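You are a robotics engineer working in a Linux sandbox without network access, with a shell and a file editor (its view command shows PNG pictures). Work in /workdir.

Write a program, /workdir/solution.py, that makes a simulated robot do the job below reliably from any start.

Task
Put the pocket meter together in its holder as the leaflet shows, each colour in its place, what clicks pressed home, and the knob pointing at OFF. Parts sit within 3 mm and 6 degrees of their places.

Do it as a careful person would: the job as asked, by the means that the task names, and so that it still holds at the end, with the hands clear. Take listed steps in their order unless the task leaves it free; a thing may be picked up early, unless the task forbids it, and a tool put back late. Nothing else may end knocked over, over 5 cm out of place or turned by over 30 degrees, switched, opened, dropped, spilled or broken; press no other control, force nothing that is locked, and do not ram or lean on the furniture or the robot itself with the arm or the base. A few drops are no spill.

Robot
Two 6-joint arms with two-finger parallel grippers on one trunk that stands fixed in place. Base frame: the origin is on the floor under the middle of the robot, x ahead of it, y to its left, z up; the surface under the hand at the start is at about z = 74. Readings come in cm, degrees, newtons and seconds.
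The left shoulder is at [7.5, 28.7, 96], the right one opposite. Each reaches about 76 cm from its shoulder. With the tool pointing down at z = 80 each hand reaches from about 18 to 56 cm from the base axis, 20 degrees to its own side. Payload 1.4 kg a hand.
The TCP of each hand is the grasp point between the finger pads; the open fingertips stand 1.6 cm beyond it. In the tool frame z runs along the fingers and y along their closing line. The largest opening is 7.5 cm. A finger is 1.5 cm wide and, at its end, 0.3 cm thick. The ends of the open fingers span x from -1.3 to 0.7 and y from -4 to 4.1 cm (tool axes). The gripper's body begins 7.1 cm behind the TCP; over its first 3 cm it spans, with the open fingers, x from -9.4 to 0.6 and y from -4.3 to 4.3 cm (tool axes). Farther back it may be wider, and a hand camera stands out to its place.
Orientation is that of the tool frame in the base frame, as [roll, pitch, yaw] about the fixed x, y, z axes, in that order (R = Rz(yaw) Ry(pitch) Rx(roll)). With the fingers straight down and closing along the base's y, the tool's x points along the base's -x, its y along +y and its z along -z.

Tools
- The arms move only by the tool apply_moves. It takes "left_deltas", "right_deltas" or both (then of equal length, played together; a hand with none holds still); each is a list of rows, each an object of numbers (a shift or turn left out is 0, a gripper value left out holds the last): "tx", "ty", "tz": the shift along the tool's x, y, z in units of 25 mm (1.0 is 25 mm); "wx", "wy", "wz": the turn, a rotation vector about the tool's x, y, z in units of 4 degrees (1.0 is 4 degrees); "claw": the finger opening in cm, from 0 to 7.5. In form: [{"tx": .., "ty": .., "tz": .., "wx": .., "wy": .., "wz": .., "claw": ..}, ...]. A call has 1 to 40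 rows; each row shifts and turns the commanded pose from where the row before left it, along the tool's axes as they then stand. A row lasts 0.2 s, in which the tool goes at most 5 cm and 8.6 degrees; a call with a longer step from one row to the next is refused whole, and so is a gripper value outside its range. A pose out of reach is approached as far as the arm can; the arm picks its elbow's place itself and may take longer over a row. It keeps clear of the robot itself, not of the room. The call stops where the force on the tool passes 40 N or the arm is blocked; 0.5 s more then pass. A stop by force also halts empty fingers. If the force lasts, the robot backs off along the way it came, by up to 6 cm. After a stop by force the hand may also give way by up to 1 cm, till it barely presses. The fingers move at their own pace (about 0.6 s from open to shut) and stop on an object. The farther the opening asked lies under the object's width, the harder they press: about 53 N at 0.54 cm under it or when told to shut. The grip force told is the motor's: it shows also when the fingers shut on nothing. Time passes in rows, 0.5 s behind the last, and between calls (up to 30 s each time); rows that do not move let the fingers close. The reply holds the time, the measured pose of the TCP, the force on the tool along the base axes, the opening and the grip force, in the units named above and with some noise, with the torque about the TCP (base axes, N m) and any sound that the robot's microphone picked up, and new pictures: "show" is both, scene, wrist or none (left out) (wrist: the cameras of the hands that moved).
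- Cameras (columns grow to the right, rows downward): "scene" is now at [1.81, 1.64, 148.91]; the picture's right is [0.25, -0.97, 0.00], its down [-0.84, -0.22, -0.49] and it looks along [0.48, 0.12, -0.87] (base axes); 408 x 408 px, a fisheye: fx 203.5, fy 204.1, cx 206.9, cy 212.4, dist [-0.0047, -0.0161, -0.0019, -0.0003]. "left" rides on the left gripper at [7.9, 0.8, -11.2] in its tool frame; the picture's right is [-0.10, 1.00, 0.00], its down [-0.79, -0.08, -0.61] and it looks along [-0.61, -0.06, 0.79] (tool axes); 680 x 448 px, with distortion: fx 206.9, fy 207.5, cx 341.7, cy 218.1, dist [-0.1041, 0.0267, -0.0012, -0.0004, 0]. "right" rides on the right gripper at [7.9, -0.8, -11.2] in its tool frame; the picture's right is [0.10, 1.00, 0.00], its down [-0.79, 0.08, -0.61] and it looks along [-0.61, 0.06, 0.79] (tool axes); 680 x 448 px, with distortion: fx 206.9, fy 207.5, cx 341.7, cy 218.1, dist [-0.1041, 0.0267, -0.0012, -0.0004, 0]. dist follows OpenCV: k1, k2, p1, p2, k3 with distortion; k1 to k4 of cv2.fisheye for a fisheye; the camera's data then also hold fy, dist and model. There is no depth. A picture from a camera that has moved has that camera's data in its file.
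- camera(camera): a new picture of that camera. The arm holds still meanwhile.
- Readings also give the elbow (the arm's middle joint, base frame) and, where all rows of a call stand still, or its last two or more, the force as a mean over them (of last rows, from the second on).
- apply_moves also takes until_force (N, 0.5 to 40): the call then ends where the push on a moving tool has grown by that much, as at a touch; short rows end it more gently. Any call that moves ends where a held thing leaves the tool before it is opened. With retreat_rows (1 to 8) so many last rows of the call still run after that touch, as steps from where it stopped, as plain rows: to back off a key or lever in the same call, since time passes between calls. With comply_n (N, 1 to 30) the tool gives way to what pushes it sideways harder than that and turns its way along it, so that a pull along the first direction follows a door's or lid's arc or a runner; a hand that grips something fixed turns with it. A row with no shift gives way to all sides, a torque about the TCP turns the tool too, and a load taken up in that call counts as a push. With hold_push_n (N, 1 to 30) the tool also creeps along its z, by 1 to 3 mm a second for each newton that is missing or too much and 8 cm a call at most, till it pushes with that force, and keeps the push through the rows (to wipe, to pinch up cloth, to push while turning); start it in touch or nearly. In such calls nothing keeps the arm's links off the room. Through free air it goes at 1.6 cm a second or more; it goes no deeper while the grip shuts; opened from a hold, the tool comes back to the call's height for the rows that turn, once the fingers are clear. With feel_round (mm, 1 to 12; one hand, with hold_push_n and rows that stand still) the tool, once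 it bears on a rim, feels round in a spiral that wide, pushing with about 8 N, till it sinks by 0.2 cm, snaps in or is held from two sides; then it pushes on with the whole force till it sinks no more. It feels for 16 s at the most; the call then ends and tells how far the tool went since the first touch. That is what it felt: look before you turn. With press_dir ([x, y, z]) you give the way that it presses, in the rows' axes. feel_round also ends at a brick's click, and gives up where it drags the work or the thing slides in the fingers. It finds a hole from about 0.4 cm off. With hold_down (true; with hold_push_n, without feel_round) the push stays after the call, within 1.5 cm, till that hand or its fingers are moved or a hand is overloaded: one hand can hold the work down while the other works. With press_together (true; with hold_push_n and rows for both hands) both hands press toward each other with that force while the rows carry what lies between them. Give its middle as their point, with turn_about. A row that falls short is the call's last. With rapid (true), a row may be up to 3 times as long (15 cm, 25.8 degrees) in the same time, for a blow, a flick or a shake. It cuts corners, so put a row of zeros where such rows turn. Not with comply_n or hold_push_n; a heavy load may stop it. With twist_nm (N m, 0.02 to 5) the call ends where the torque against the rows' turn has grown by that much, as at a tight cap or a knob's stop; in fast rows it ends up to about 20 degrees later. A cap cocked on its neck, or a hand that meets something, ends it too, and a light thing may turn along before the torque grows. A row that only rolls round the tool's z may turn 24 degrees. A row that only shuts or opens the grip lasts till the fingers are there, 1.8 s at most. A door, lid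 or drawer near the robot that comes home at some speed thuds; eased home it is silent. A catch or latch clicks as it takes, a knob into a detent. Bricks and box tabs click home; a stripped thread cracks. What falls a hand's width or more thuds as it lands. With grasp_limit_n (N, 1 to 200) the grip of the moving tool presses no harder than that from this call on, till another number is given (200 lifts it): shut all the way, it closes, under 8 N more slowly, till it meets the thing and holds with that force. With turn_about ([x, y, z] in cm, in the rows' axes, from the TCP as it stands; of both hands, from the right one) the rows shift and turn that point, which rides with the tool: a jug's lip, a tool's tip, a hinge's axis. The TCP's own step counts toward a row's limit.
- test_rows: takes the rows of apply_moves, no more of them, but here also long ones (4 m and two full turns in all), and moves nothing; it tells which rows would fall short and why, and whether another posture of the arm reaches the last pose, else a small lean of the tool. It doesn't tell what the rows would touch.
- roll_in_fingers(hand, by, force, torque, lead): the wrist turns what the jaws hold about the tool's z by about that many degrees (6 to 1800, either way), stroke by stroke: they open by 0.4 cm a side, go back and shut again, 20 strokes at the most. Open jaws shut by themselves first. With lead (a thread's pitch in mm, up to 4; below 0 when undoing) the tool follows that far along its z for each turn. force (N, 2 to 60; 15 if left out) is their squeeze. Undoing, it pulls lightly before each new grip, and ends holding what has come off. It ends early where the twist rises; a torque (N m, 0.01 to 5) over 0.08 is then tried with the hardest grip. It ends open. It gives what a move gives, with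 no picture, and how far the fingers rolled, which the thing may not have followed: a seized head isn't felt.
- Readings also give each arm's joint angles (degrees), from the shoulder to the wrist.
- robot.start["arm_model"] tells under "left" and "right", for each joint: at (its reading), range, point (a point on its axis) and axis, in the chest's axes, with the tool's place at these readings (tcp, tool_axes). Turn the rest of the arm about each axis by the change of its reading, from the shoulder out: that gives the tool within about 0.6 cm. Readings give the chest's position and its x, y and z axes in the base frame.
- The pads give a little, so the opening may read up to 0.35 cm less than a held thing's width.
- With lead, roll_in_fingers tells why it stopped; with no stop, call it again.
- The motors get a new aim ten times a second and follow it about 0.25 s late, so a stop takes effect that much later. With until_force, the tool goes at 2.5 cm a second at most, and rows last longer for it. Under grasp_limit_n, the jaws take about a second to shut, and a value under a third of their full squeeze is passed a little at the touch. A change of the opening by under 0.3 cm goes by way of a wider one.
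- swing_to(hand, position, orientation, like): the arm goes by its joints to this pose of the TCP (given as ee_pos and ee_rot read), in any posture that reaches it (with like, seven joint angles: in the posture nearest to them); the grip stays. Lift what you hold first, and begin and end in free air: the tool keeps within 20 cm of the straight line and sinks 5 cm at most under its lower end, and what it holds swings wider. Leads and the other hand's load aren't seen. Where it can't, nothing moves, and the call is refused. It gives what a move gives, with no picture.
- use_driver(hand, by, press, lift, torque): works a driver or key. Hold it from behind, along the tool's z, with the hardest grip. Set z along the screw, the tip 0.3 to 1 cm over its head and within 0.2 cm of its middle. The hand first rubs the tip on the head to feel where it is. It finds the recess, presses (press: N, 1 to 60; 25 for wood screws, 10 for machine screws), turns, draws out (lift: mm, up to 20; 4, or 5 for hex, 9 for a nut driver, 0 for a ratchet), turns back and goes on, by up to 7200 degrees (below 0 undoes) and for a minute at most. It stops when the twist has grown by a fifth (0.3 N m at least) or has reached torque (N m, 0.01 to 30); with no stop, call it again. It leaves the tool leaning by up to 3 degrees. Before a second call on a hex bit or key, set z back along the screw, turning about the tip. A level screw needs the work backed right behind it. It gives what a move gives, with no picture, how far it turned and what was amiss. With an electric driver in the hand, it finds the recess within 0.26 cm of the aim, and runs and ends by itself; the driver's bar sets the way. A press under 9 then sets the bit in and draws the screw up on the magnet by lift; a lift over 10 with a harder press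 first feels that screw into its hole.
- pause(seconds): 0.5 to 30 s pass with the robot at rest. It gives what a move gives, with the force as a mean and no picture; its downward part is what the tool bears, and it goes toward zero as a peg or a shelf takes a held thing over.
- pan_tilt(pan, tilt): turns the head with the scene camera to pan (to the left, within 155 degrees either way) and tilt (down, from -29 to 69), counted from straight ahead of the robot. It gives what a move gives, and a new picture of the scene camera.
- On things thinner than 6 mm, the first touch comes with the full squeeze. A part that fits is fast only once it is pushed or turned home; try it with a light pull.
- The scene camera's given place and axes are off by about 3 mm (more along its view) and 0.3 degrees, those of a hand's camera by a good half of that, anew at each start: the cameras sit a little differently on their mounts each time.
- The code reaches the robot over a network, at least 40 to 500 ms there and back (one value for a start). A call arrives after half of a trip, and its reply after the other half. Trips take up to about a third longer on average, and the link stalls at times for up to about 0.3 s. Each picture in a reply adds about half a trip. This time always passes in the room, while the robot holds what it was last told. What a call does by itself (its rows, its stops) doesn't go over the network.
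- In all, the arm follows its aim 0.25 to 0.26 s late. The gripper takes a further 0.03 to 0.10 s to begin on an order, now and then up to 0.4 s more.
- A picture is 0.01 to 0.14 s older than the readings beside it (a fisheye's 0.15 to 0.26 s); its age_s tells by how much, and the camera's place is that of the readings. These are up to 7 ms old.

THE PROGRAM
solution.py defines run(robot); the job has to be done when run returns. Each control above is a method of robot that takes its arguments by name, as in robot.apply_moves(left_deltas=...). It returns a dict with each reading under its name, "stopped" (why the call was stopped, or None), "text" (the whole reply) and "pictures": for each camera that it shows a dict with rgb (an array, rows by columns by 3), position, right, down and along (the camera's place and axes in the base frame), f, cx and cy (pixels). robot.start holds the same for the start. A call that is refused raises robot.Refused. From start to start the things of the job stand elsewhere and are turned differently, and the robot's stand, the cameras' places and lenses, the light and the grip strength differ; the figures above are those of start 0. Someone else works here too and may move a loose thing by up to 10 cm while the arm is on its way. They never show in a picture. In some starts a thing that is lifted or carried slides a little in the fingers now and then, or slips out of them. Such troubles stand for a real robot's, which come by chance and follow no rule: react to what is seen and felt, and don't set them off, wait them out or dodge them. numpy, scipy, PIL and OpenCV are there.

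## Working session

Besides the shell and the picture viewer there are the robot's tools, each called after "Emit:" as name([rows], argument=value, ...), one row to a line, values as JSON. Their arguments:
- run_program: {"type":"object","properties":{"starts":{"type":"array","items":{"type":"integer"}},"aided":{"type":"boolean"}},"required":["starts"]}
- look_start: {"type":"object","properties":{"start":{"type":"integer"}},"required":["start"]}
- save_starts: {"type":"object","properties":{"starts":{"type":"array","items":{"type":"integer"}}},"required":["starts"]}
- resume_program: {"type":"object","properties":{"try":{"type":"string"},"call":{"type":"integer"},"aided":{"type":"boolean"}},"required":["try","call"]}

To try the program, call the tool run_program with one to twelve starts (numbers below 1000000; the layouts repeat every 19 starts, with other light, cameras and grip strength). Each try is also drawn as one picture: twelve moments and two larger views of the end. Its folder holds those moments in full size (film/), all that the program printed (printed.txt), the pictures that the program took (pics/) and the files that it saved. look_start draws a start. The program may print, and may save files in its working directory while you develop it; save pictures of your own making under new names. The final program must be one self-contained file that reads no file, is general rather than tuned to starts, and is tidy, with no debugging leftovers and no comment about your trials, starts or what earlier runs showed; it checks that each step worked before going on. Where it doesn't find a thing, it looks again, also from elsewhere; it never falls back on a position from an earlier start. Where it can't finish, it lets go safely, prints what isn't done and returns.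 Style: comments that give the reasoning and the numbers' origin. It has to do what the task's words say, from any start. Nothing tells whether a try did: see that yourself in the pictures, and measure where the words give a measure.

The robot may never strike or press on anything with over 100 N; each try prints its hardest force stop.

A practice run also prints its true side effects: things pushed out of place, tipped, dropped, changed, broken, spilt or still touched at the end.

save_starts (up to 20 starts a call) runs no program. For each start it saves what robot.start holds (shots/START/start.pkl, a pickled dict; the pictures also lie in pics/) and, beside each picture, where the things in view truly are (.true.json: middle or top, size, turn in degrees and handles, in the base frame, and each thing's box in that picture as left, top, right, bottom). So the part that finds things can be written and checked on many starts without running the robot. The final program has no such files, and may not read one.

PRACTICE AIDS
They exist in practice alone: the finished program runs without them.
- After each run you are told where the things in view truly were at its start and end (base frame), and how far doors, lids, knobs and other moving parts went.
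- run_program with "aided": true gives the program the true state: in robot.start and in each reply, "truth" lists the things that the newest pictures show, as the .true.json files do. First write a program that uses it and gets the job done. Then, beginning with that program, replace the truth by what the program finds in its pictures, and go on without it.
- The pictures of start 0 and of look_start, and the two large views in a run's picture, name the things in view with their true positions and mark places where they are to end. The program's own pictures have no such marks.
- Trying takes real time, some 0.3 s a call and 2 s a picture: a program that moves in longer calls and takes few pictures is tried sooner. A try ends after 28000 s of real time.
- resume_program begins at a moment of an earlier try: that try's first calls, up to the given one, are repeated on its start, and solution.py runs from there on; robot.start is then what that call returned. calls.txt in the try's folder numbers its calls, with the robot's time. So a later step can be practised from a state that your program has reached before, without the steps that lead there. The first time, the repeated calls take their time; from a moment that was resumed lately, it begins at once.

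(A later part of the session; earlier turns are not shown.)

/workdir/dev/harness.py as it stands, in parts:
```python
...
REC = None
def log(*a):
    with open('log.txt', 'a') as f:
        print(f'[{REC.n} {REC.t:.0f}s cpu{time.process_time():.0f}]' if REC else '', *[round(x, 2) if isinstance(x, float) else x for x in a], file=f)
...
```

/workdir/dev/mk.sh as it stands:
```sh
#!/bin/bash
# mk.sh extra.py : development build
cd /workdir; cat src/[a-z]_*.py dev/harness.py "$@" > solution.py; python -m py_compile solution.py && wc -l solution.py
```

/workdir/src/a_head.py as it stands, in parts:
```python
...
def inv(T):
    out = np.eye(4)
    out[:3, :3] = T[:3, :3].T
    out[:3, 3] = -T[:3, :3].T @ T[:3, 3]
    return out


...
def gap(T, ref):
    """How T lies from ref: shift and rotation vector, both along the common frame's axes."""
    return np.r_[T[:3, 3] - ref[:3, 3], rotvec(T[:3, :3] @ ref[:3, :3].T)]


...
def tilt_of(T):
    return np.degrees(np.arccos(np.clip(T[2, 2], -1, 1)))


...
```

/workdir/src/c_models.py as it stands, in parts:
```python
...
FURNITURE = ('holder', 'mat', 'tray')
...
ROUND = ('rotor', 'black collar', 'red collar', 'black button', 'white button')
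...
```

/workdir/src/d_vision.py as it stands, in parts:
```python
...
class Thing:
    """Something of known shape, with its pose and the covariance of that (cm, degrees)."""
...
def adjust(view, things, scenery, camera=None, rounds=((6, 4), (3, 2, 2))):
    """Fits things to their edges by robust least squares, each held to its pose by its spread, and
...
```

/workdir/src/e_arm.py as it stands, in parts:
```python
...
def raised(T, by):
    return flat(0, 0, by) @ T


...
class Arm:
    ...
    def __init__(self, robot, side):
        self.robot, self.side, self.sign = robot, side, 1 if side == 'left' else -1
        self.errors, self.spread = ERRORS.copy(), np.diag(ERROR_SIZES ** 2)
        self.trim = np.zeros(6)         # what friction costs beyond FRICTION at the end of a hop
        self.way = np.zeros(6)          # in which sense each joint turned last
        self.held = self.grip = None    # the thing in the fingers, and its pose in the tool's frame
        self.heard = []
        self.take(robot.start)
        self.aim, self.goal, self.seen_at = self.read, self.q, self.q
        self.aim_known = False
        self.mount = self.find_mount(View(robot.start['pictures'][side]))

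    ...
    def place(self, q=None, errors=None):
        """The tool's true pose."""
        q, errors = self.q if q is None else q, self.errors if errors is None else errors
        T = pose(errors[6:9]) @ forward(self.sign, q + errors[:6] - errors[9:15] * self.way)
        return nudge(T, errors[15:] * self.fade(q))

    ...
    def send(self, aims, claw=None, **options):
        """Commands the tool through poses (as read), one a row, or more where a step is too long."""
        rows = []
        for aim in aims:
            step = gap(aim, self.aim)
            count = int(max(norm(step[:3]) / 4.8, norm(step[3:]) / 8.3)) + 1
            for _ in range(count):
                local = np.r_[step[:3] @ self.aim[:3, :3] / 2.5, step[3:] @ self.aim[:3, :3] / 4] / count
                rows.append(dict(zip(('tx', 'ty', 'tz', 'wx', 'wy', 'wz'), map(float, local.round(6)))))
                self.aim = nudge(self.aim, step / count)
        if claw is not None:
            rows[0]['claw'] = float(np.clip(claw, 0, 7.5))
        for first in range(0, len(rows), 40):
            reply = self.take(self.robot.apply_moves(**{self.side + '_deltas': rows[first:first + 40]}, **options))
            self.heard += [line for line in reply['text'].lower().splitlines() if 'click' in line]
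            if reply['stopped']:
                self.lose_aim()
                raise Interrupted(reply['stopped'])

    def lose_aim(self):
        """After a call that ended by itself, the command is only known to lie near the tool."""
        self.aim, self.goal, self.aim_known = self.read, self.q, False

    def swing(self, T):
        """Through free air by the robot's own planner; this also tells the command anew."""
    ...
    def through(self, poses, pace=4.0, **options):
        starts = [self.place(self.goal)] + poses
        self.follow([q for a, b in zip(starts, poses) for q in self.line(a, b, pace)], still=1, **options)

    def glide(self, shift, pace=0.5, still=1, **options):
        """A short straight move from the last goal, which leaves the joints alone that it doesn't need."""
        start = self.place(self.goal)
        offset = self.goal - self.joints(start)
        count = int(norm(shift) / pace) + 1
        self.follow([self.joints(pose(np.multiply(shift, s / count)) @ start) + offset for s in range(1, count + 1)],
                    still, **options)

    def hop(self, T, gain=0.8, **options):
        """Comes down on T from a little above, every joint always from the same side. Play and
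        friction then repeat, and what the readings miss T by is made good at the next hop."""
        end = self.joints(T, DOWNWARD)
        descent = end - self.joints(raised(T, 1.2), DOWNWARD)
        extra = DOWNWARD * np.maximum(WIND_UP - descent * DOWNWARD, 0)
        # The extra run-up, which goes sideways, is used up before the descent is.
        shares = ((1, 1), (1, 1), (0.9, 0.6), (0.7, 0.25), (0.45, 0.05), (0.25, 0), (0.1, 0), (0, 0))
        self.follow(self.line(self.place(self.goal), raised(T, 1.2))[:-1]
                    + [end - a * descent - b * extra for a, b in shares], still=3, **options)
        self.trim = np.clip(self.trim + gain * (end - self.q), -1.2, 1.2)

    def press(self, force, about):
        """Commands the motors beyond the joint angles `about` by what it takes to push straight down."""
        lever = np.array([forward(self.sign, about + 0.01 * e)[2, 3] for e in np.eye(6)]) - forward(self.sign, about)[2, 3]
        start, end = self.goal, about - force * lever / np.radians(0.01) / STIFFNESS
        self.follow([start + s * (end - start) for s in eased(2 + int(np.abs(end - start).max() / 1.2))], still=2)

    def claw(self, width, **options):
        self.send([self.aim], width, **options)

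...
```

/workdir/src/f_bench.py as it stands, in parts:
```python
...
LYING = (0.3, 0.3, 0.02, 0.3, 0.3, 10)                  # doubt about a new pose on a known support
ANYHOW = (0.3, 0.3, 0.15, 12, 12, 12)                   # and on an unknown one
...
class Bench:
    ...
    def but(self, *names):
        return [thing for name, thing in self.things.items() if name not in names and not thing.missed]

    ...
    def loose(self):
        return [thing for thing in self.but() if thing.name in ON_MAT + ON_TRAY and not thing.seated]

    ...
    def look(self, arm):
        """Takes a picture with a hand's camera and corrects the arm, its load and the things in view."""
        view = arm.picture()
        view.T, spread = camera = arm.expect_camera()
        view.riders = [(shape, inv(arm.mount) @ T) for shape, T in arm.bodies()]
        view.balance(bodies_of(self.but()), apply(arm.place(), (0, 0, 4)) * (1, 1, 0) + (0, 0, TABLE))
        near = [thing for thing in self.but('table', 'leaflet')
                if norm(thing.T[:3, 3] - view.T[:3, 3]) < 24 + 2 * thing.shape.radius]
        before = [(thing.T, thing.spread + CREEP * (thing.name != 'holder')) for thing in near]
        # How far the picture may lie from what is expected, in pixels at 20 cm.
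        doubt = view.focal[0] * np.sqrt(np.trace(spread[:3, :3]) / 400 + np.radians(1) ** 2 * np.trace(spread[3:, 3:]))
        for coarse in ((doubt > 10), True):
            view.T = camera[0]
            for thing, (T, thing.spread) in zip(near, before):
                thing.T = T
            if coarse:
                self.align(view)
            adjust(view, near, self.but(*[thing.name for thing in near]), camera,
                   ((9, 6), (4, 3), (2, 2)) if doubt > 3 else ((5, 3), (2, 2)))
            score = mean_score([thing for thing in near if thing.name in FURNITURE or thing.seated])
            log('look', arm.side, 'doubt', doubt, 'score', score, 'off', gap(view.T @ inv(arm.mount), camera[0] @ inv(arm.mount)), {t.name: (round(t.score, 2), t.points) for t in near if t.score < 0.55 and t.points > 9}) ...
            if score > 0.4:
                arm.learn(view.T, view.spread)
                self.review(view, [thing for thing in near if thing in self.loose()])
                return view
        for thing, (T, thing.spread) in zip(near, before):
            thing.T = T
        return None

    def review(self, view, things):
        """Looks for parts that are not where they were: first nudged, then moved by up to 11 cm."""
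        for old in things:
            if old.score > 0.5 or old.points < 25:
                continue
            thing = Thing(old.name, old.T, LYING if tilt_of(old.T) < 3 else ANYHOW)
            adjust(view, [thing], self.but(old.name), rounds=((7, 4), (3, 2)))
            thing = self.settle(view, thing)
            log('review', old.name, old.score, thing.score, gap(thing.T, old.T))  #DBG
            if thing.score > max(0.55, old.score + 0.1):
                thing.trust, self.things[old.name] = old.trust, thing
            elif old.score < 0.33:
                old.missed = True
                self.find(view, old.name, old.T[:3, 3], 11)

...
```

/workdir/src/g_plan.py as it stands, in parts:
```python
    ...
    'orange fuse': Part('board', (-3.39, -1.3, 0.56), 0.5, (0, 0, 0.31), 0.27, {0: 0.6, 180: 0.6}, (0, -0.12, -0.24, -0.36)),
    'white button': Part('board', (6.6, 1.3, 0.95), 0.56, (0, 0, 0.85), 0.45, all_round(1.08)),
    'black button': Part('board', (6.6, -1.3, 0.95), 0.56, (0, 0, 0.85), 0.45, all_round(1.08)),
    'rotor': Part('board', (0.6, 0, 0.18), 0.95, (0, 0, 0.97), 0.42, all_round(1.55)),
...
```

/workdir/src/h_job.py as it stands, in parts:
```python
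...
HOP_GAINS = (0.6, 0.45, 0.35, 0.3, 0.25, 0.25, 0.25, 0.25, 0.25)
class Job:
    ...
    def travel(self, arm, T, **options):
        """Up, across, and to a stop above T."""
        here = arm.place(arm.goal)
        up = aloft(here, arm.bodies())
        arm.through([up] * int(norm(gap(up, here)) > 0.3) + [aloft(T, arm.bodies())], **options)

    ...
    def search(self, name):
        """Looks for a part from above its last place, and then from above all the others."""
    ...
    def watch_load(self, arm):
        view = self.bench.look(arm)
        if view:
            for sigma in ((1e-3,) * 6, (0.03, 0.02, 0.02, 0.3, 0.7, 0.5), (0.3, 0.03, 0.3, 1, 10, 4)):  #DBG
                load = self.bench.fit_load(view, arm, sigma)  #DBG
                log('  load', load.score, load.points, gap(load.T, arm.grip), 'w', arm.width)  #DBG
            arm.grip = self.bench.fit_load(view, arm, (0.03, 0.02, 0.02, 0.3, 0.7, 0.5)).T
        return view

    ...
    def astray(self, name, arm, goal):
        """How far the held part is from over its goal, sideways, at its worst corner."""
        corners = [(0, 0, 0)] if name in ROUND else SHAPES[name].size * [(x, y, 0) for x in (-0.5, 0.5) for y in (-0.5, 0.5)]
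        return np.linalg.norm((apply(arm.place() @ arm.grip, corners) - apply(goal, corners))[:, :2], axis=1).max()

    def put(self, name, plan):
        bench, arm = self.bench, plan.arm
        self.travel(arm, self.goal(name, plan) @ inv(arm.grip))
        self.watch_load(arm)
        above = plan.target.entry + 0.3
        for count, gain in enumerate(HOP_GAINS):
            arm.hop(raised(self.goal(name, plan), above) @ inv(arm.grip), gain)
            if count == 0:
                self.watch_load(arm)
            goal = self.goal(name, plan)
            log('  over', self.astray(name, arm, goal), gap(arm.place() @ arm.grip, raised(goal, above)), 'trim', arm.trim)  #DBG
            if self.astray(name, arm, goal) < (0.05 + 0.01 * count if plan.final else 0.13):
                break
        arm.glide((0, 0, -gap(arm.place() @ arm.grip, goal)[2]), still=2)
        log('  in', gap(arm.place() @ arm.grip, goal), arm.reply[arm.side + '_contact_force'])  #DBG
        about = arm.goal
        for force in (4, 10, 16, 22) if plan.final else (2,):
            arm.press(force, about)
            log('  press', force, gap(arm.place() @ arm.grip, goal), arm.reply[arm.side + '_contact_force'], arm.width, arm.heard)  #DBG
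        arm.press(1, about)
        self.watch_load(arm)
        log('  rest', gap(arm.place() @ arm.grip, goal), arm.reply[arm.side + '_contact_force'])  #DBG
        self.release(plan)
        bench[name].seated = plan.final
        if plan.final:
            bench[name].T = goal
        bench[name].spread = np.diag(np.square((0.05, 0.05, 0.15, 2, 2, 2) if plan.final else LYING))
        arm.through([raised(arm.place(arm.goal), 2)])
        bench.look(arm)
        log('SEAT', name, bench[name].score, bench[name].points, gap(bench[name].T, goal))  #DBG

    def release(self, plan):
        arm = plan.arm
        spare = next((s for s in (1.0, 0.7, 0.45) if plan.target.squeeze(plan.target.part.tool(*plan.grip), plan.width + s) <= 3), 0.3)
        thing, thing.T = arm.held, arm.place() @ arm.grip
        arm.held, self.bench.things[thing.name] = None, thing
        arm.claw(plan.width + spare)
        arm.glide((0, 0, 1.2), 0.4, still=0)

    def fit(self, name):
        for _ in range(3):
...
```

```bash
cd /workdir && python - <<'E'
def sub(path, a, b):
    s=open(path).read(); assert s.count(a)==1, (path,a,s.count(a)); open(path,'w').write(s.replace(a,b))
sub('src/e_arm.py',"""            self.heard += [line for line in reply['text'].lower().splitlines() if 'click' in line]
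""","""            self.snapped |= 'snap' in reply.get('heard', '')
""")
sub('src/e_arm.py',"self.heard = []","self.snapped = False            # whether a part has been heard to click home")
sub('src/e_arm.py',"-1.2, 1.2)","-2.5, 2.5)\n        log('    hop', self.side, self.q, end - self.q, self.trim)  #DBG")
sub('src/e_arm.py',"""    def claw(self, width, **options):""","""    def feel(self, radius, force):
        \"\"\"Has the robot press straight down and feel round for the hole, within a radius in cm.\"\"\"
        try:
            self.send([self.aim] * 2, hold_push_n=force, feel_round=10 * radius, press_dir=(-self.read[2, :3]).tolist())
        except Interrupted:
            pass
        self.lose_aim()
        self.way = np.zeros(6)

    def claw(self, width, **options):""")
sub('src/g_plan.py',"(6.6, 1.3, 0.95)","(6.6, 1.3, 1.0)"); sub('src/g_plan.py',"(6.6, -1.3, 0.95)","(6.6, -1.3, 1.0)")
sub('src/f_bench.py',"self.review(view, [thing for thing in near if thing in self.loose()])","self.review(view, [thing for thing in near if thing.name not in FURNITURE])")
sub('src/f_bench.py',"""            thing = Thing(old.name, old.T, LYING if tilt_of(old.T) < 3 else ANYHOW)
""","""            if old.seated:
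                thing = Thing(old.name, old.T, (0.1, 0.1, 0.2, 2, 2, 2))
                adjust(view, [thing], self.but(old.name), rounds=((5, 3), (2, 2)))
                log('review seated', old.name, old.score, thing.score, gap(thing.T, old.T))  #DBG
                if thing.score > max(0.55, old.score + 0.12):
                    old.T, old.spread = thing.T, thing.spread
                continue
            thing = Thing(old.name, old.T, LYING if tilt_of(old.T) < 3 else ANYHOW)
""")
s=open('src/h_job.py').read()
a=s.index("    def put(self, name, plan):"); b=s.index("    def release(self")
s=s[:a]+'''    def put(self, name, plan):
        bench, arm = self.bench, plan.arm
        self.travel(arm, self.goal(name, plan) @ inv(arm.grip))
        self.watch_load(arm)
        above = plan.target.entry + 0.3
        for count, gain in enumerate(HOP_GAINS[:5]):
            arm.hop(raised(self.goal(name, plan), above) @ inv(arm.grip), gain)
            if count == 0:
                self.watch_load(arm)
            goal = self.goal(name, plan)
            log('  over', self.astray(name, arm, goal), gap(arm.place() @ arm.grip, raised(goal, above)))  #DBG
            if self.astray(name, arm, goal) < 0.1 + 0.03 * count:
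                break
        state = lambda tag: log('  ' + tag, gap(arm.place() @ arm.grip, goal), arm.reply[arm.side + '_contact_force'], arm.width, arm.snapped)
        arm.snapped = False
        arm.glide((0, 0, -gap(arm.place() @ arm.grip, goal)[2]), still=2)
        state('in')
        about = arm.goal
        for force in (5, 10, 15) if plan.final else (2,):
            if not arm.snapped:
                arm.press(force, about)
                state(f'press{force}')
        arm.press(2, about)
        state('rest')
        if plan.final and not arm.snapped:
            t0 = REC.t
            arm.feel(0.3, 25)
            state(f'felt {REC.t - t0:.0f}s')
            log('  text', [l for l in arm.reply['text'].splitlines() if not l.startswith(('left_', 'right_', 'chest', 'head', 't:', 'left j', 'right j'))])
        self.watch_load(arm)
        self.release(plan)
        bench[name].seated = plan.final
        if plan.final:
            bench[name].T = goal
        bench[name].spread = np.diag(np.square((0.05, 0.05, 0.15, 2, 2, 1e-3 if name in ROUND else 2) if plan.final else LYING))
        arm.through([raised(arm.place(arm.goal), 2)])
        if not arm.aim_known:
            arm.swing(raised(arm.place(), 1.5))
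        bench.look(arm)
        log('SEAT', name, arm.snapped, bench[name].score, bench[name].points, gap(bench[name].T, goal))  #DBG

'''+s[b:]
s=s.replace("""            for sigma in ((1e-3,) * 6, (0.03, 0.02, 0.02, 0.3, 0.7, 0.5), (0.3, 0.03, 0.3, 1, 10, 4)):  #DBG""","""            for sigma in ((1e-3,) * 6, (0.3, 0.03, 0.3, 1, 10, 4)):  #DBG""")
s=s.replace("(0.03, 0.02, 0.02, 0.3, 0.7, 0.5)).T","(0.02, 0.01, 0.01, 0.2, 0.3, 0.5)).T")
open('src/h_job.py','w').write(s)
E
bash dev/mk.sh dev/main.py
```

```text
1536 solution.py
```

Emit:
run_program(starts=[20,21,24,25,26,33])

```text
start 20: the program ran to its end; ended at 902 s after 350 calls; force stops 0; side effects: none; picture: runs/015_start20/film.png
truly, at the start (base frame, cm): meter board middle [34.3, 15.0, 77.1], turned -107.0 degrees; display block middle [45.8, -17.9, 75.5], turned -96.0 degrees; switch rotor middle [36.4, -8.2, 75.5], turned -29.0 degrees; block battery middle [47.9, -8.1, 75.6], turned 68.0 degrees; white fuse middle [30.1, -9.8, 75.9], turned -96.0 degrees; orange fuse middle [30.5, -5.8, 75.9], turned -96.0 degrees; white button middle [40.6, -14.7, 75.5], turned 62.0 degrees; black button middle [26.3, -19.4, 75.5], turned 36.0 degrees; meter front shell middle [36.9, 23.3, 75.7], turned -107.0 degrees; range knob middle [32.5, -18.0, 75.9], turned -45.0 degrees; black socket collar middle [37.3, -14.1, 75.3], turned -175.0 degrees; red socket collar middle [28.0, -16.3, 75.3], turned 21.0 degrees; parts board middle [35.7, 19.3, 74.9], turned -107.0 degrees; meter back shell middle [43.5, 3.0, 75.8], turned -90.0 degrees; parts board middle [38.1, -12.6, 75.0], turned -96.0 degrees; folded grey t-shirt middle [41.9, -43.7, 76.9], turned -89.0 degrees
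truly, at the end (base frame, cm): meter board middle [43.5, 3.1, 77.9], turned -90.0 degrees; display block middle [47.7, 3.1, 77.5], turned -90.0 degrees; white button middle [50.1, 4.4, 78.3], turned 80.0 degrees; black button middle [50.1, 1.8, 78.3], turned 81.0 degrees; meter front shell middle [43.5, 3.0, 77.7], turned -90.0 degrees; range knob middle [44.1, 3.1, 79.2], turned -92.0 degrees; black socket collar middle [36.9, 4.3, 79.1], turned -163.0 degrees; red socket collar middle [36.9, 1.8, 79.2], turned 30.0 degrees; meter back shell middle [43.5, 3.0, 75.8], turned -90.0 degrees; parts board middle [38.1, -12.6, 75.0], turned -96.0 degrees; parts board middle [35.7, 19.3, 74.9], turned -107.0 degrees; folded grey t-shirt middle [41.9, -43.7, 76.9], turned -89.0 degrees; folded grey t-shirt middle [42.6, -43.4, 74.9], turned -91.0 degrees; remote control middle [29.5, -65.5, 74.8], turned -88.0 degrees; pocket meter leaflet middle [72.8, -1.6, 87.3], turned -79.0 degrees; mended tuner middle [45.3, -65.0, 74.9], turned -2.0 degrees

start 21: the program ran to its end; ended at 770 s after 340 calls; force stops 0; side effects: none; picture: runs/015_start21/film.png
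truly, at the start (base frame, cm): meter board middle [31.8, 20.7, 77.1], turned -87.0 degrees; display block middle [41.6, -15.8, 76.1], turned 21.0 degrees; switch rotor middle [41.3, -3.0, 75.5], turned 38.0 degrees; block battery middle [46.0, -5.2, 75.6], turned -92.0 degrees; white fuse middle [29.5, -7.5, 75.9], turned -92.0 degrees; orange fuse middle [29.6, -3.5, 75.9], turned -92.0 degrees; white button middle [32.8, -18.2, 75.5], turned 70.0 degrees; black button middle [33.4, -6.3, 75.5], turned 87.0 degrees; meter front shell middle [31.4, 29.4, 75.7], turned -87.0 degrees; range knob middle [39.1, -9.1, 75.9], turned -126.0 degrees; black socket collar middle [32.8, -13.5, 75.3], turned 59.0 degrees; red socket collar middle [34.1, -10.0, 75.3], turned -92.0 degrees; meter back shell middle [38.5, 8.0, 75.8], turned -90.0 degrees; parts board middle [31.6, 25.2, 74.9], turned -87.0 degrees; parts board middle [37.6, -9.7, 75.0], turned -92.0 degrees; folded grey t-shirt middle [36.9, -38.7, 76.9], turned -89.0 degrees
truly, at the end (base frame, cm): meter board middle [38.5, 8.0, 77.9], turned -90.0 degrees; display block middle [42.7, 8.0, 77.5], turned 90.0 degrees; white button middle [45.1, 9.3, 78.3], turned 97.0 degrees; black button middle [45.1, 6.7, 78.3], turned 121.0 degrees; meter front shell middle [38.5, 8.0, 77.7], turned -90.0 degrees; range knob middle [39.1, 8.0, 79.0], turned -90.0 degrees; black socket collar middle [32.1, 9.8, 79.4], turned 93.0 degrees; red socket collar middle [31.9, 6.7, 79.1], turned -78.0 degrees; meter back shell middle [38.5, 8.0, 75.8], turned -90.0 degrees; parts board middle [31.6, 25.2, 74.9], turned -87.0 degrees; parts board middle [37.6, -9.7, 75.0], turned -92.0 degrees; folded grey t-shirt middle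 [36.9, -38.7, 76.9], turned -89.0 degrees; remote control middle [24.5, -60.5, 74.8], turned -88.0 degrees; pocket meter leaflet middle [63.7, 10.6, 87.3], turned -88.0 degrees; folded grey t-shirt middle [37.6, -38.4, 74.9], turned -91.0 degrees; mended tuner middle [40.3, -60.0, 74.9], turned -2.0 degrees

start 24: the program ran to its end; ended at 996 s after 404 calls; force stops 0; side effects: none; picture: runs/015_start24/film.png
truly, at the start (base frame, cm): meter board middle [46.4, 24.9, 77.1], turned -97.0 degrees; display block middle [58.2, -13.0, 75.5], turned -167.0 degrees; switch rotor middle [47.6, -0.8, 75.5], turned 138.0 degrees; block battery middle [55.9, -3.4, 75.6], turned 0.0 degrees; white fuse middle [42.4, -2.8, 75.9], turned -91.0 degrees; orange fuse middle [42.4, 1.2, 75.9], turned -91.0 degrees; white button middle [46.0, 3.6, 75.5], turned -67.0 degrees; black button middle [41.5, 3.7, 75.5], turned -173.0 degrees; meter front shell middle [47.4, 33.6, 75.7], turned -97.0 degrees; range knob middle [52.5, -10.4, 76.0], turned -91.0 degrees; black socket collar middle [41.7, -5.2, 75.3], turned 92.0 degrees; red socket collar middle [53.5, 2.8, 75.3], turned 129.0 degrees; remote control middle [39.5, -55.5, 74.8], turned -88.0 degrees; parts board middle [46.9, 29.4, 74.9], turned -97.0 degrees; folded grey t-shirt middle [51.9, -33.7, 76.9], turned -89.0 degrees; meter back shell middle [53.5, 13.0, 75.8], turned -90.0 degrees
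truly, at the end (base frame, cm): meter board middle [53.5, 13.0, 77.9], turned -91.0 degrees; display block middle [58.3, 12.9, 78.0], turned -90.0 degrees; meter front shell middle [53.5, 13.0, 78.0], turned -90.0 degrees; range knob middle [55.2, 12.7, 80.1], turned -93.0 degrees; black socket collar middle [46.8, 14.3, 79.3], turned 132.0 degrees; red socket collar middle [46.8, 11.8, 79.2], turned 143.0 degrees; meter back shell middle [53.5, 13.0, 75.8], turned -90.0 degrees; parts board middle [46.9, 29.4, 74.9], turned -97.0 degrees; parts board middle [50.4, -4.8, 75.0], turned -91.0 degrees; remote control middle [39.5, -55.5, 74.8], turned -88.0 degrees; pocket meter leaflet middle [78.5, 24.4, 87.3], turned -105.0 degrees; folded grey t-shirt middle [51.9, -33.7, 76.9], turned -89.0 degrees; folded grey t-shirt middle [52.6, -33.4, 74.9], turned -91.0 degrees; mended tuner middle [55.3, -55.0, 74.9], turned -2.0 degrees

start 25: the program ran to its end; ended at 673 s after 312 calls; force stops 0; side effects: none; picture: runs/015_start25/film.png
truly, at the start (base frame, cm): meter board middle [37.5, 27.3, 77.1], turned -102.0 degrees; display block middle [50.2, -7.5, 75.5], turned -82.0 degrees; switch rotor middle [37.7, -10.5, 75.5], turned 128.0 degrees; block battery middle [49.0, 1.7, 75.6], turned -82.0 degrees; white fuse middle [33.1, -3.2, 75.9], turned -82.0 degrees; orange fuse middle [32.6, 0.7, 75.9], turned -82.0 degrees; white button middle [42.3, -4.4, 75.5], turned -91.0 degrees; black button middle [45.5, -2.1, 75.5], turned -164.0 degrees; meter front shell middle [39.3, 35.8, 75.7], turned -102.0 degrees; range knob middle [44.2, -9.3, 76.0], turned -82.0 degrees; black socket collar middle [38.5, 3.6, 75.3], turned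 -33.0 degrees; red socket collar middle [38.1, -5.0, 75.3], turned -82.0 degrees; parts board middle [38.4, 31.7, 74.9], turned -102.0 degrees; meter back shell middle [38.5, 13.0, 75.8], turned -90.0 degrees; parts board middle [41.5, -4.1, 75.0], turned -82.0 degrees; folded grey t-shirt middle [36.9, -33.7, 76.9], turned -89.0 degrees
truly, at the end (base frame, cm): meter board middle [38.5, 12.9, 77.9], turned -90.0 degrees; display block middle [42.7, 12.9, 77.5], turned -90.0 degrees; white button middle [45.1, 14.2, 78.3], turned -61.0 degrees; black button middle [45.1, 11.6, 78.3], turned -147.0 degrees; meter front shell middle [38.5, 13.0, 77.7], turned -90.0 degrees; range knob middle [39.1, 13.0, 79.0], turned -90.0 degrees; black socket collar middle [31.9, 14.3, 79.2], turned -32.0 degrees; red socket collar middle [31.9, 11.6, 79.1], turned -67.0 degrees; meter back shell middle [38.5, 13.0, 75.8], turned -90.0 degrees; parts board middle [41.5, -4.1, 75.0], turned -82.0 degrees; parts board middle [38.4, 31.7, 74.9], turned -102.0 degrees; remote control middle [24.5, -55.5, 74.8], turned -88.0 degrees; folded grey t-shirt middle [36.9, -33.7, 76.9], turned -89.0 degrees; mended tuner middle [40.4, -55.0, 74.9], turned -2.0 degrees; folded grey t-shirt middle [37.6, -33.4, 74.9], turned -91.0 degrees; pocket meter leaflet middle [69.3, 9.2, 87.3], turned -95.0 degrees

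start 26: the program ran to its end; ended at 816 s after 321 calls; force stops 0; side effects: none; picture: runs/015_start26/film.png
truly, at the start (base frame, cm): meter board middle [47.5, 15.8, 77.1], turned -80.0 degrees; display block middle [50.7, -14.9, 75.5], turned -21.0 degrees; switch rotor middle [38.2, -12.4, 75.5], turned 29.0 degrees; block battery middle [49.5, -7.2, 75.6], turned -87.0 degrees; white fuse middle [33.3, -10.8, 75.9], turned -87.0 degrees; orange fuse middle [33.1, -6.8, 75.9], turned -87.0 degrees; white button middle [39.7, -20.2, 75.5], turned 15.0 degrees; black button middle [32.2, -18.9, 75.5], turned -72.0 degrees; meter front shell middle [45.9, 24.4, 75.7], turned -80.0 degrees; range knob middle [43.8, -17.8, 76.0], turned -87.0 degrees; black socket collar middle [37.8, -6.9, 75.3], turned 2.0 degrees; red socket collar middle [44.7, -14.0, 75.3], turned -120.0 degrees; parts board middle [41.6, -12.4, 75.0], turned -87.0 degrees; folded grey t-shirt middle [46.9, -43.7, 76.9], turned -89.0 degrees; folded grey t-shirt middle [47.6, -43.4, 74.9], turned -91.0 degrees; meter back shell middle [48.5, 3.0, 75.8], turned -90.0 degrees
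truly, at the end (base frame, cm): meter board middle [48.5, 3.0, 77.9], turned -90.0 degrees; display block middle [52.7, 2.9, 77.5], turned -90.0 degrees; white button middle [55.1, 4.2, 78.3], turned 29.0 degrees; black button middle [55.1, 1.6, 78.3], turned -43.0 degrees; meter front shell middle [48.5, 3.0, 77.7], turned -90.0 degrees; range knob middle [49.1, 3.0, 79.0], turned -90.0 degrees; black socket collar middle [41.9, 4.3, 79.1], turned 15.0 degrees; red socket collar middle [41.9, 1.7, 79.2], turned -104.0 degrees; meter back shell middle [48.5, 3.0, 75.8], turned -90.0 degrees; parts board middle [41.5, -12.4, 75.0], turned -87.0 degrees; parts board middle [46.7, 20.2, 74.9], turned -80.0 degrees; pocket meter leaflet middle [77.3, -0.2, 87.3], turned -111.0 degrees; red plug middle [52.5, 59.0, 74.6], turned 90.0 degrees; white plug middle [56.6, 60.4, 74.6], turned 90.0 degrees

start 33: the program ran to its end; ended at 630 s after 245 calls; force stops 0; side effects: none; picture: runs/015_start33/film.png
truly, at the start (base frame, cm): meter board middle [38.0, 20.9, 77.1], turned -75.0 degrees; display block middle [36.1, -8.8, 75.5], turned -2.0 degrees; switch rotor middle [35.9, -0.6, 75.5], turned -91.0 degrees; block battery middle [43.2, -6.2, 75.6], turned -152.0 degrees; white fuse middle [25.7, -6.6, 75.9], turned -87.0 degrees; orange fuse middle [25.6, -2.6, 75.9], turned -87.0 degrees; white button middle [25.5, -15.2, 75.5], turned -87.0 degrees; black button middle [43.7, -16.1, 75.5], turned 151.0 degrees; meter front shell middle [35.8, 29.3, 75.7], turned -75.0 degrees; range knob middle [36.3, -13.6, 76.0], turned -87.0 degrees; black socket collar middle [30.6, -2.4, 75.3], turned -52.0 degrees; red socket collar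 middle [30.8, -16.8, 75.3], turned 130.0 degrees; parts board middle [34.0, -8.2, 75.0], turned -87.0 degrees; parts board middle [36.9, 25.3, 74.9], turned -75.0 degrees; meter back shell middle [43.5, 8.0, 75.8], turned -90.0 degrees; folded grey t-shirt middle [41.9, -38.7, 76.9], turned -89.0 degrees
truly, at the end (base frame, cm): meter board middle [43.5, 7.9, 77.9], turned -90.0 degrees; display block middle [47.9, 7.9, 77.7], turned 91.0 degrees; switch rotor middle [44.1, 7.9, 77.5], turned -73.0 degrees; white fuse middle [40.1, 9.2, 77.5], turned 90.0 degrees; white button middle [50.1, 9.2, 78.3], turned -42.0 degrees; black button middle [50.1, 6.6, 78.3], turned 170.0 degrees; meter front shell middle [35.8, 29.3, 75.7], turned -75.0 degrees; range knob middle [36.3, -13.7, 76.0], turned -87.0 degrees; red socket collar middle [30.8, -16.8, 75.3], turned 130.0 degrees; parts board middle [36.9, 25.3, 74.9], turned -75.0 degrees; meter back shell middle [43.5, 8.0, 75.8], turned -90.0 degrees; remote control middle [29.5, -60.5, 74.8], turned -88.0 degrees; folded grey t-shirt middle [41.9, -38.7, 76.9], turned -89.0 degrees; folded grey t-shirt middle [42.6, -38.4, 74.9], turned -91.0 degrees; mended tuner middle [45.4, -60.0, 74.9], turned -2.0 degrees; red plug middle [47.5, 64.1, 74.6], turned 90.0 degrees
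ution.py", line 799, in follow
    self.send(aims, **options)
    ~~~~~~~~~^^^^^^^^^^^^^^^^^
  File "solution.py", line 774, in send
    raise Interrupted(reply['stopped'])
<run_path>.Interrupted: stopped in row 2 (left hand): the held thing left the tool; the commanded pose is now the measured one
```

```bash
cd /workdir; cat > dev/ins.py <<'E'
import re,sys,glob
def nums(s): return [float(x) for x in re.findall(r'-?\d+\.?\d*(?:e-?\d+)?',s)]
rows={}
for d in sorted(glob.glob(f'/workdir/runs/{sys.argv[1]}*')):
    cur=None
    for l in open(d+'/log.txt'):
        b=l.split(']',1)[1].strip() if l.startswith('[') else ''
        if b.startswith('PLAN'):
            name=re.match(r'PLAN (.*?) (True|False)',b); cur=[d.split('start')[1], b.split("'")[1][0]+re.search(r"'lean', (-?\d+)",b).group(1)]; n=name.group(1)+('' if name.group(2)=='True' else ' relay'); k=0; rows.setdefault(n,[]).append(cur)
        elif b.startswith('over'): k+=1
        elif re.match(r'(in|press\d+|rest|felt \d+s) \[',b):
            tag=b.split(' [')[0]; v=nums(b.split('[')[1])
            cur.append((f'{k}h ' if tag=='in' else '')+tag.replace('press','p')+(f'({v[0]*10:.1f},{v[1]*10:.1f},{v[2]*10:.1f})' if tag[0] in 'irf' else f'({v[2]*10:.1f})')+('*' if b.endswith('True') else ''))
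        elif b.startswith('text'):
            t=b.lower(); cur.append('<'+re.sub(r"[\[\]']",'',t[5:])[:int(sys.argv[2]) if len(sys.argv)>2 else 60]+'>')
        elif b.startswith('SEAT'):
            v=nums(b.split('[')[1]); cur.append(f'S{nums(b.split("[")[0])[0]}({v[0]*10:.1f},{v[1]*10:.1f},{v[2]*10:.1f};{v[3]:.0f},{v[4]:.0f})')
for n,r in rows.items():
    print('==',n)
    for c in r: print(' ',' '.join(c))
E
python dev/ins.py 015 0; grep -h "  text" runs/015*/log.txt | sed 's/.*text//' | sed -E 's/[0-9.]+/N/g' | sort | uniq -c | sort -rn | cut -c1-330
```

```text
== battery relay
  20 r8 2h in(-1.5,-1.0,0.4) p2(0.1) rest(-1.4,-0.6,-0.1) S0.67(-1.3,-0.8,-0.1;-0,0)
  24 r24 2h in(-0.0,-0.1,0.2) p2(-0.7) rest(-0.2,-0.5,-0.7) S0.64(-0.0,-0.2,-0.1;-0,-0)
== battery
  20 r8 2h in(1.6,0.4,6.4) p5(4.5) p10(2.4) p15(-3.3)* rest(-0.3,0.0,0.0)* S0.6(-0.1,-0.2,0.4;-0,0)
  21 r8 2h in(0.3,-0.5,6.2) p5(3.2) p10(-1.7)* rest(-0.1,-0.6,0.0)* S0.68(0.0,-0.0,0.1;-1,0)
  24 l8 3h in(1.4,-1.3,9.3) p5(3.3) p10(1.8) p15(-4.0)* rest(0.0,-0.7,-1.2)* S0.8(-0.1,-0.0,0.6;-1,-1)
  25 l16 2h in(1.7,-0.9,4.5) p5(3.9) p10(2.7) p15(-2.1)* rest(-0.5,0.1,-0.7)* S0.9(-0.2,-0.1,0.4;-0,-0)
  26 r16 3h in(1.4,0.0,5.2) p5(4.4) p10(2.9) p15(-2.4)* rest(0.1,-0.6,-0.6)* S0.51(0.1,-0.2,0.6;-0,0)
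  33 r16 2h in(-0.7,-0.3,6.1) p5(4.0) p10(2.7) p15(-3.9)* rest(0.1,-0.1,-0.9)* S0.61(-0.2,-0.1,0.7;-0,-1)
== board
  20 l8 2h in(-0.1,0.2,1.2) p5(-0.9) p10(-1.7) p15(-2.8) rest(0.7,-0.2,2.0) felt 20s(-0.1,-2.7,-1.5) <> S0.72(0.6,-0.6,0.6;-0,-0)
  21 l8 3h in(0.7,-0.4,4.1) p5(-0.6) p10(-1.3) p15(-2.0) rest(0.4,-0.6,1.4) felt 19s(-0.3,-3.1,-1.4) <> S0.7(0.3,-0.6,0.5;-0,0)
  24 l16 1h in(3.2,-1.0,1.9) p5(1.2) p10(0.1) p15(-1.0) rest(3.1,-0.6,1.9) felt 19s(4.5,-4.7,0.3) <> S0.69(-1.1,-0.6,0.4;0,-0)
  25 l8 2h in(2.2,-0.9,3.8) p5(1.3) p10(0.8) p15(0.2) rest(2.1,-0.3,2.0) felt 18s(2.0,-2.8,1.1) <> S0.4(2.5,-0.4,3.4;0,-1)
  26 l16 3h in(0.6,0.3,0.5) p5(-0.7) p10(-1.1) p15(-1.8) rest(0.4,-0.2,-0.2) felt 19s(1.6,-1.6,-1.2) <> S0.57(0.3,-0.6,0.6;-0,-0)
  33 l8 2h in(-0.1,-0.1,0.4) p5(-0.3) p10(-1.5) p15(-2.3) rest(0.2,-0.2,-0.2) felt 19s(-0.1,-2.7,-1.5) <> S0.76(0.7,-0.7,0.4;-0,-0)
== white fuse
  20 r8
  20 r8 2h in(-0.4,1.1,2.3) p5(0.5) p10(-2.9)* rest(-0.1,0.8,-0.7)* S0.67(-0.3,-0.1,-1.7;0,-1)
  21 l0
  21 l0 2h in(1.0,-0.4,3.0) p5(1.2) p10(-1.2)* rest(0.2,0.6,0.7)* S0.75(0.1,0.1,0.9;-0,-0)
  24 l8 1h in(-1.1,0.4,2.9) p5(1.6) p10(0.2) p15(-4.4)* rest(0.8,0.4,-0.9)* S0.77(-0.1,0.1,-0.2;-0,-0)
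  25 l8 2h in(-1.1,0.5,1.9) p5(1.0) p10(0.1) p15(-1.1) rest(-0.5,0.7,0.7) felt 18s(0.5,-0.3,-0.6) <> S0.63(-0.0,-0.0,0.7;0,-3)
  26 l8 2h in(1.7,-0.6,3.2) p5(2.8) p10(2.2) p15(1.4) rest(1.4,-0.6,2.9) felt 19s(0.5,-3.0,2.1) <> S0.26(-0.5,-0.2,-3.2;0,-2)
  33 l8 3h in(-0.1,-0.1,2.5) p5(1.0) p10(-1.7)* rest(0.6,-0.2,9.9)* S0.72(0.4,-0.2,2.4;0,-1)
== orange fuse
  20 l8 1h in(-1.9,0.6,2.7) p5(1.6) p10(-0.3) p15(-3.2) rest(-1.6,0.7,-0.7) felt 19s(-1.3,-1.8,-2.1) <> S0.32(-0.2,-0.1,-1.8;0,0)
  21 l0 1h in(0.9,-0.2,2.7) p5(0.9) p10(-0.6) p15(-1.5) rest(0.7,0.3,1.1) felt 18s(0.9,-0.8,-0.5) <> S0.47(0.2,-0.1,1.4;-0,-0)
  24 l8 1h in(-0.7,-0.4,3.5) p5(1.3) p10(-3.4)* rest(0.4,0.0,-1.5)* S0.72(-0.1,-0.0,-1.2;0,1)
  25 l8 2h in(-0.1,-0.3,3.5) p5(1.6) p10(-1.3)* rest(-0.2,0.2,-0.2)* S0.7(-0.2,-0.2,-0.9;0,1)
  26 r16 2h in(0.0,-0.2,2.9) p5(1.8) p10(-1.8)* rest(-0.2,-0.3,-0.5)* S0.6(-0.1,-0.8,-1.3;1,1)
  33 l8 5h in(-6.2,2.2,5.1) p5(-1.7) p10(-2.6) p15(-3.5) rest(20.3,-13.5,25.1) felt 22s(39.7,-28.9,-19.5) <> S0.16(-0.0,-0.3,-0.2;0,0)
== white button
  20 l24 3h in(-0.3,-0.4,0.8) p5(-1.7)* rest(-0.8,0.4,-0.9)* S0.55(-0.3,-0.3,-0.3;1,-1)
  21 l24 2h in(-0.5,0.2,-0.0) p5(-1.8)* rest(-0.8,0.6,-0.7)* S0.77(-0.2,0.1,-0.2;-0,-0)
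  24 l24 5h in(-0.5,0.2,0.9) p5(-1.2)* rest(0.1,0.6,0.6)* S0.48(-0.0,0.1,0.1;-1,0)
  25 l8 2h in(0.3,-0.0,-0.2)* rest(0.1,-0.0,-0.6)* S0.85(-0.2,0.2,0.2;1,-0)
  26 r30 2h in(0.2,0.4,2.5) p5(-1.5)* rest(-0.4,-0.1,-0.1)* S0.55(-0.2,0.1,-0.1;-1,0)
  33 l8 1h in(0.2,-0.5,0.2) p5(-2.5)* rest(3.7,-2.0,4.2)* S0.85(0.8,0.1,5.1;1,-1)
== black button
  20 l16 2h in(0.2,-0.5,-0.0)* rest(-0.0,-0.2,-0.5)* S0.65(-0.1,-0.0,-0.5;0,0)
  21 l8 1h in(0.6,-0.2,-0.9)* rest(0.5,-0.0,-2.2)* S0.57(-0.1,0.0,-1.0;0,-0)
  24 l24 3h in(0.6,-0.5,1.5) p5(-2.1)* rest(-0.2,-0.2,-0.6)* S0.74(-0.0,-0.1,-0.4;0,0)
  25 l16 1h in(-0.1,0.1,2.5) p5(-0.8)* rest(-1.2,0.8,-0.1)* S0.71(-0.1,-0.0,-0.8;0,-0)
  26 l30 2h in(0.6,-0.9,0.6) p5(-2.4)* rest(0.9,-0.7,-0.8)* S0.77(-0.1,-0.2,-0.7;0,0)
  33 l30
  33 l24 1h in(0.8,-0.8,0.0) p5(-2.1)* rest(-0.4,-0.2,-1.0)* S0.86(-0.1,-0.3,-0.4;1,0)
== rotor
  20 r16 2h in(-0.0,0.7,-0.3) p5(-1.2) p10(-2.4) p15(-3.4) rest(0.2,1.1,-0.6) felt 19s(0.6,3.7,-2.3) <> S0.67(-0.0,0.7,0.9;1,-1)
  21 l8 1h in(-0.7,0.0,-0.1) p5(-1.0) p10(-1.8) p15(-2.5) rest(-0.2,0.5,-0.0) felt 19s(-0.6,-1.7,-1.7) <> S0.82(-0.1,-0.1,0.8;-1,-1)
  24 l16 2h in(3.8,-1.5,9.6) p5(8.4) p10(7.1) p15(5.9) rest(4.2,-1.6,9.0) felt 10s(25.0,-10.7,1.9) <> S0.39(0.1,-0.0,-2.8;1,1)
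  25 l16 3h in(0.2,0.7,2.9) p5(-1.1) p10(-1.5) p15(-2.3) rest(-1.3,1.5,-0.6) felt 19s(0.8,-0.7,-1.6) <> S0.88(0.2,0.4,0.8;-1,-0)
  26 l24 2h in(0.0,-0.4,1.0) p5(-1.4) p10(-2.3) p15(-2.9) rest(0.1,-0.4,-0.6) felt 19s(1.2,-3.3,-1.7) <> S0.45(0.2,0.2,0.7;-0,0)
  33 l8 1h in(0.6,-0.4,1.4) p5(-1.6) p10(-2.7) p15(-3.3) rest(1.2,-0.5,0.0) felt 19s(2.5,-4.1,-2.3) <> S0.79(1.5,0.0,1.6;1,0)
== display
  20 r16 1h in(-0.3,-0.3,-0.2) p5(-1.1) p10(-2.1) p15(-3.7) rest(-0.1,-0.2,-0.7) felt 18s(-0.4,2.2,-1.9) <> S0.73(0.0,0.1,0.7;-0,-2)
  21 r24
  21 r16 2h in(-1.0,-0.4,1.5) p5(0.1) p10(-1.0) p15(-2.2) rest(-0.9,-0.3,1.2) felt 19s(2.8,1.6,-0.7) <> S0.77(-0.3,0.0,1.1;-0,-2)
  24 l24 4h in(5.8,-1.9,5.3) p5(2.9) p10(1.3) p15(-0.4) rest(5.7,-2.0,3.6) felt 19s(8.7,-1.9,1.8) <> S0.31(-0.3,0.4,-3.4;-1,-3)
  25 r30 3h in(0.2,0.4,0.3) p5(-0.6) p10(-1.8) p15(-3.7) rest(0.1,0.1,-0.4) felt 19s(2.3,1.1,-1.9) <> S0.74(0.5,-0.5,0.8;1,-2)
  26 r30 2h in(-0.5,0.4,0.2) p5(-1.3) p10(-2.6) p15(-3.9) rest(-0.6,0.6,0.3) felt 18s(1.5,0.3,-1.6) <> S0.58(0.1,-0.3,0.9;1,-2)
  33 l8 2h in(0.9,-0.3,3.6) p5(2.5) p10(1.4) p15(-1.2) rest(0.2,-0.2,1.8) felt 19s(-0.0,-3.4,0.2) <> S0.65(-0.1,-0.6,1.3;1,-7)
== front shell
  20 l8 4h in(-0.2,0.0,0.5)* rest(-0.1,0.0,0.2)* S0.8(-0.1,0.3,0.6;-0,-0)
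  21 l8 2h in(0.0,0.2,1.6) p5(-0.0)* rest(0.5,0.2,0.8)* S0.83(-0.0,0.1,0.5;-0,-0)
  24 l16 2h in(1.6,-1.1,4.2) p5(3.0) p10(2.0) p15(0.9) rest(1.3,-1.6,3.7) felt 19s(2.2,-3.2,1.8) <> S0.2(-0.2,-0.2,-3.5;-1,-2)
  25 l8 1h in(0.2,-0.4,1.4) p5(-0.1)* rest(0.1,0.4,0.5)* S0.84(-0.0,-0.1,0.7;-0,0)
  26 l16 1h in(0.3,-0.8,1.3) p5(-0.5)* rest(-0.0,-0.4,0.4)* S0.85(-0.4,0.3,0.4;-0,-0)
  33 l8
== knob
  20 r16 3h in(-0.8,0.3,1.8) p5(0.7) p10(-0.3) p15(-1.4) rest(-0.8,-0.1,1.6) felt 18s(-1.4,2.3,0.4) <> S0.81(0.2,-0.0,0.5;0,1)
  21 l16 1h in(0.2,0.3,0.9) p5(-1.6)* rest(0.2,0.4,-0.4)* S0.74(0.1,-0.1,-0.8;-0,1)
  24 l36 1h in(3.0,-1.4,6.2) p5(4.7) p10(2.9) p15(1.2) rest(3.2,-1.0,5.9) felt 20s(17.3,-8.1,3.2) <> S0.38(0.1,-0.6,7.0;1,-1)
  25 r24 3h in(0.1,0.2,-0.2)* rest(0.2,-0.1,-0.7)* S0.8(0.2,-0.1,-0.4;0,1)
  26 r24 1h in(1.0,0.1,0.3) p5(-1.7)* rest(0.4,-0.3,-0.5)* S0.71(0.2,-0.5,-0.5;0,1)
== black collar
  20 r8 2h in(0.2,0.7,0.6) p5(-1.3)* rest(-0.2,-0.0,0.0)* S0.75(-0.1,0.1,-0.5;0,1)
  21 r8 1h in(2.3,2.9,5.6) p5(4.7) p10(2.2) p15(0.1) rest(1.4,2.3,2.8) felt 18s(3.2,5.1,2.2) <> S0.41(0.1,-0.1,-0.4;0,0)
  24 l16 3h in(0.1,-0.7,2.1) p5(1.1) p10(0.1) p15(-3.7) rest(-0.7,-0.3,-1.5) felt 19s(3.8,-2.4,-2.2) <> S0.87(0.4,-0.1,1.6;0,-0)
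  25 l8 2h in(1.0,-0.7,4.9) p5(4.5) p10(3.4) p15(2.1) rest(1.9,-0.8,3.9) felt 18s(3.1,-1.1,3.4) <> S0.89(0.2,-0.1,0.7;1,1)
  26 l8 3h in(0.1,-0.5,-0.4) p5(-0.9)* rest(0.0,0.0,-0.4)* S0.59(0.3,0.4,-0.5;-0,1)
== red collar
  20 l16 2h in(0.6,-0.9,0.5) p5(-1.9)* rest(0.7,-0.3,-1.2)* S0.75(0.3,-0.1,0.3;1,1)
  21 l8 1h in(0.5,-1.4,3.4) p5(-0.9)* rest(0.8,-0.3,-0.2)* S0.75(0.0,-0.0,-0.6;1,1)
  24 l24 2h in(1.5,-0.7,-0.6) p5(-2.4) p10(-3.4) p15(-4.4)* rest(1.2,-0.5,-1.6)* S0.87(0.1,0.5,-0.5;0,1)
  25 l8 2h in(-0.1,-0.7,0.2) p5(-0.9)* rest(0.4,-0.1,-0.3)* S0.8(0.1,-0.2,-0.1;1,1)
  26 r16 1h in(0.9,-0.2,0.9) p5(-1.5)* rest(0.7,-0.0,-0.6)* S0.58(0.4,0.1,0.7;-2,2)
== display relay
  24 r24 5h in(-0.9,0.4,1.3) p2(0.9) rest(-0.7,0.5,0.9) S0.77(-0.4,-0.0,1.2;-0,-0)
== knob relay
  24 r16 4h in(-0.1,0.2,0.5) p2(0.2) rest(0.1,0.2,0.2) S0.68(-0.5,-0.1,0.4;-0,0)
      8  ['the left tool went since the first touch: [N, -N, -N]']
      7  ['the left tool went since the first touch: [N, N, -N]']
      3  ['the right tool went since the first touch: [N, N, -N]']
      3  ['the left tool went since the first touch: [-N, -N, -N]']
      2  ['the right tool went since the first touch: [N, N, N]']
      2  ['the right tool went since the first touch: [-N, N, -N]']
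      2  ['the left tool went since the first touch: [-N, -N, N]']
      1  ['the left tool went since the first touch: [N, -N, N]']
      1  ['the left tool went since the first touch: [-N, N, -N]']
```

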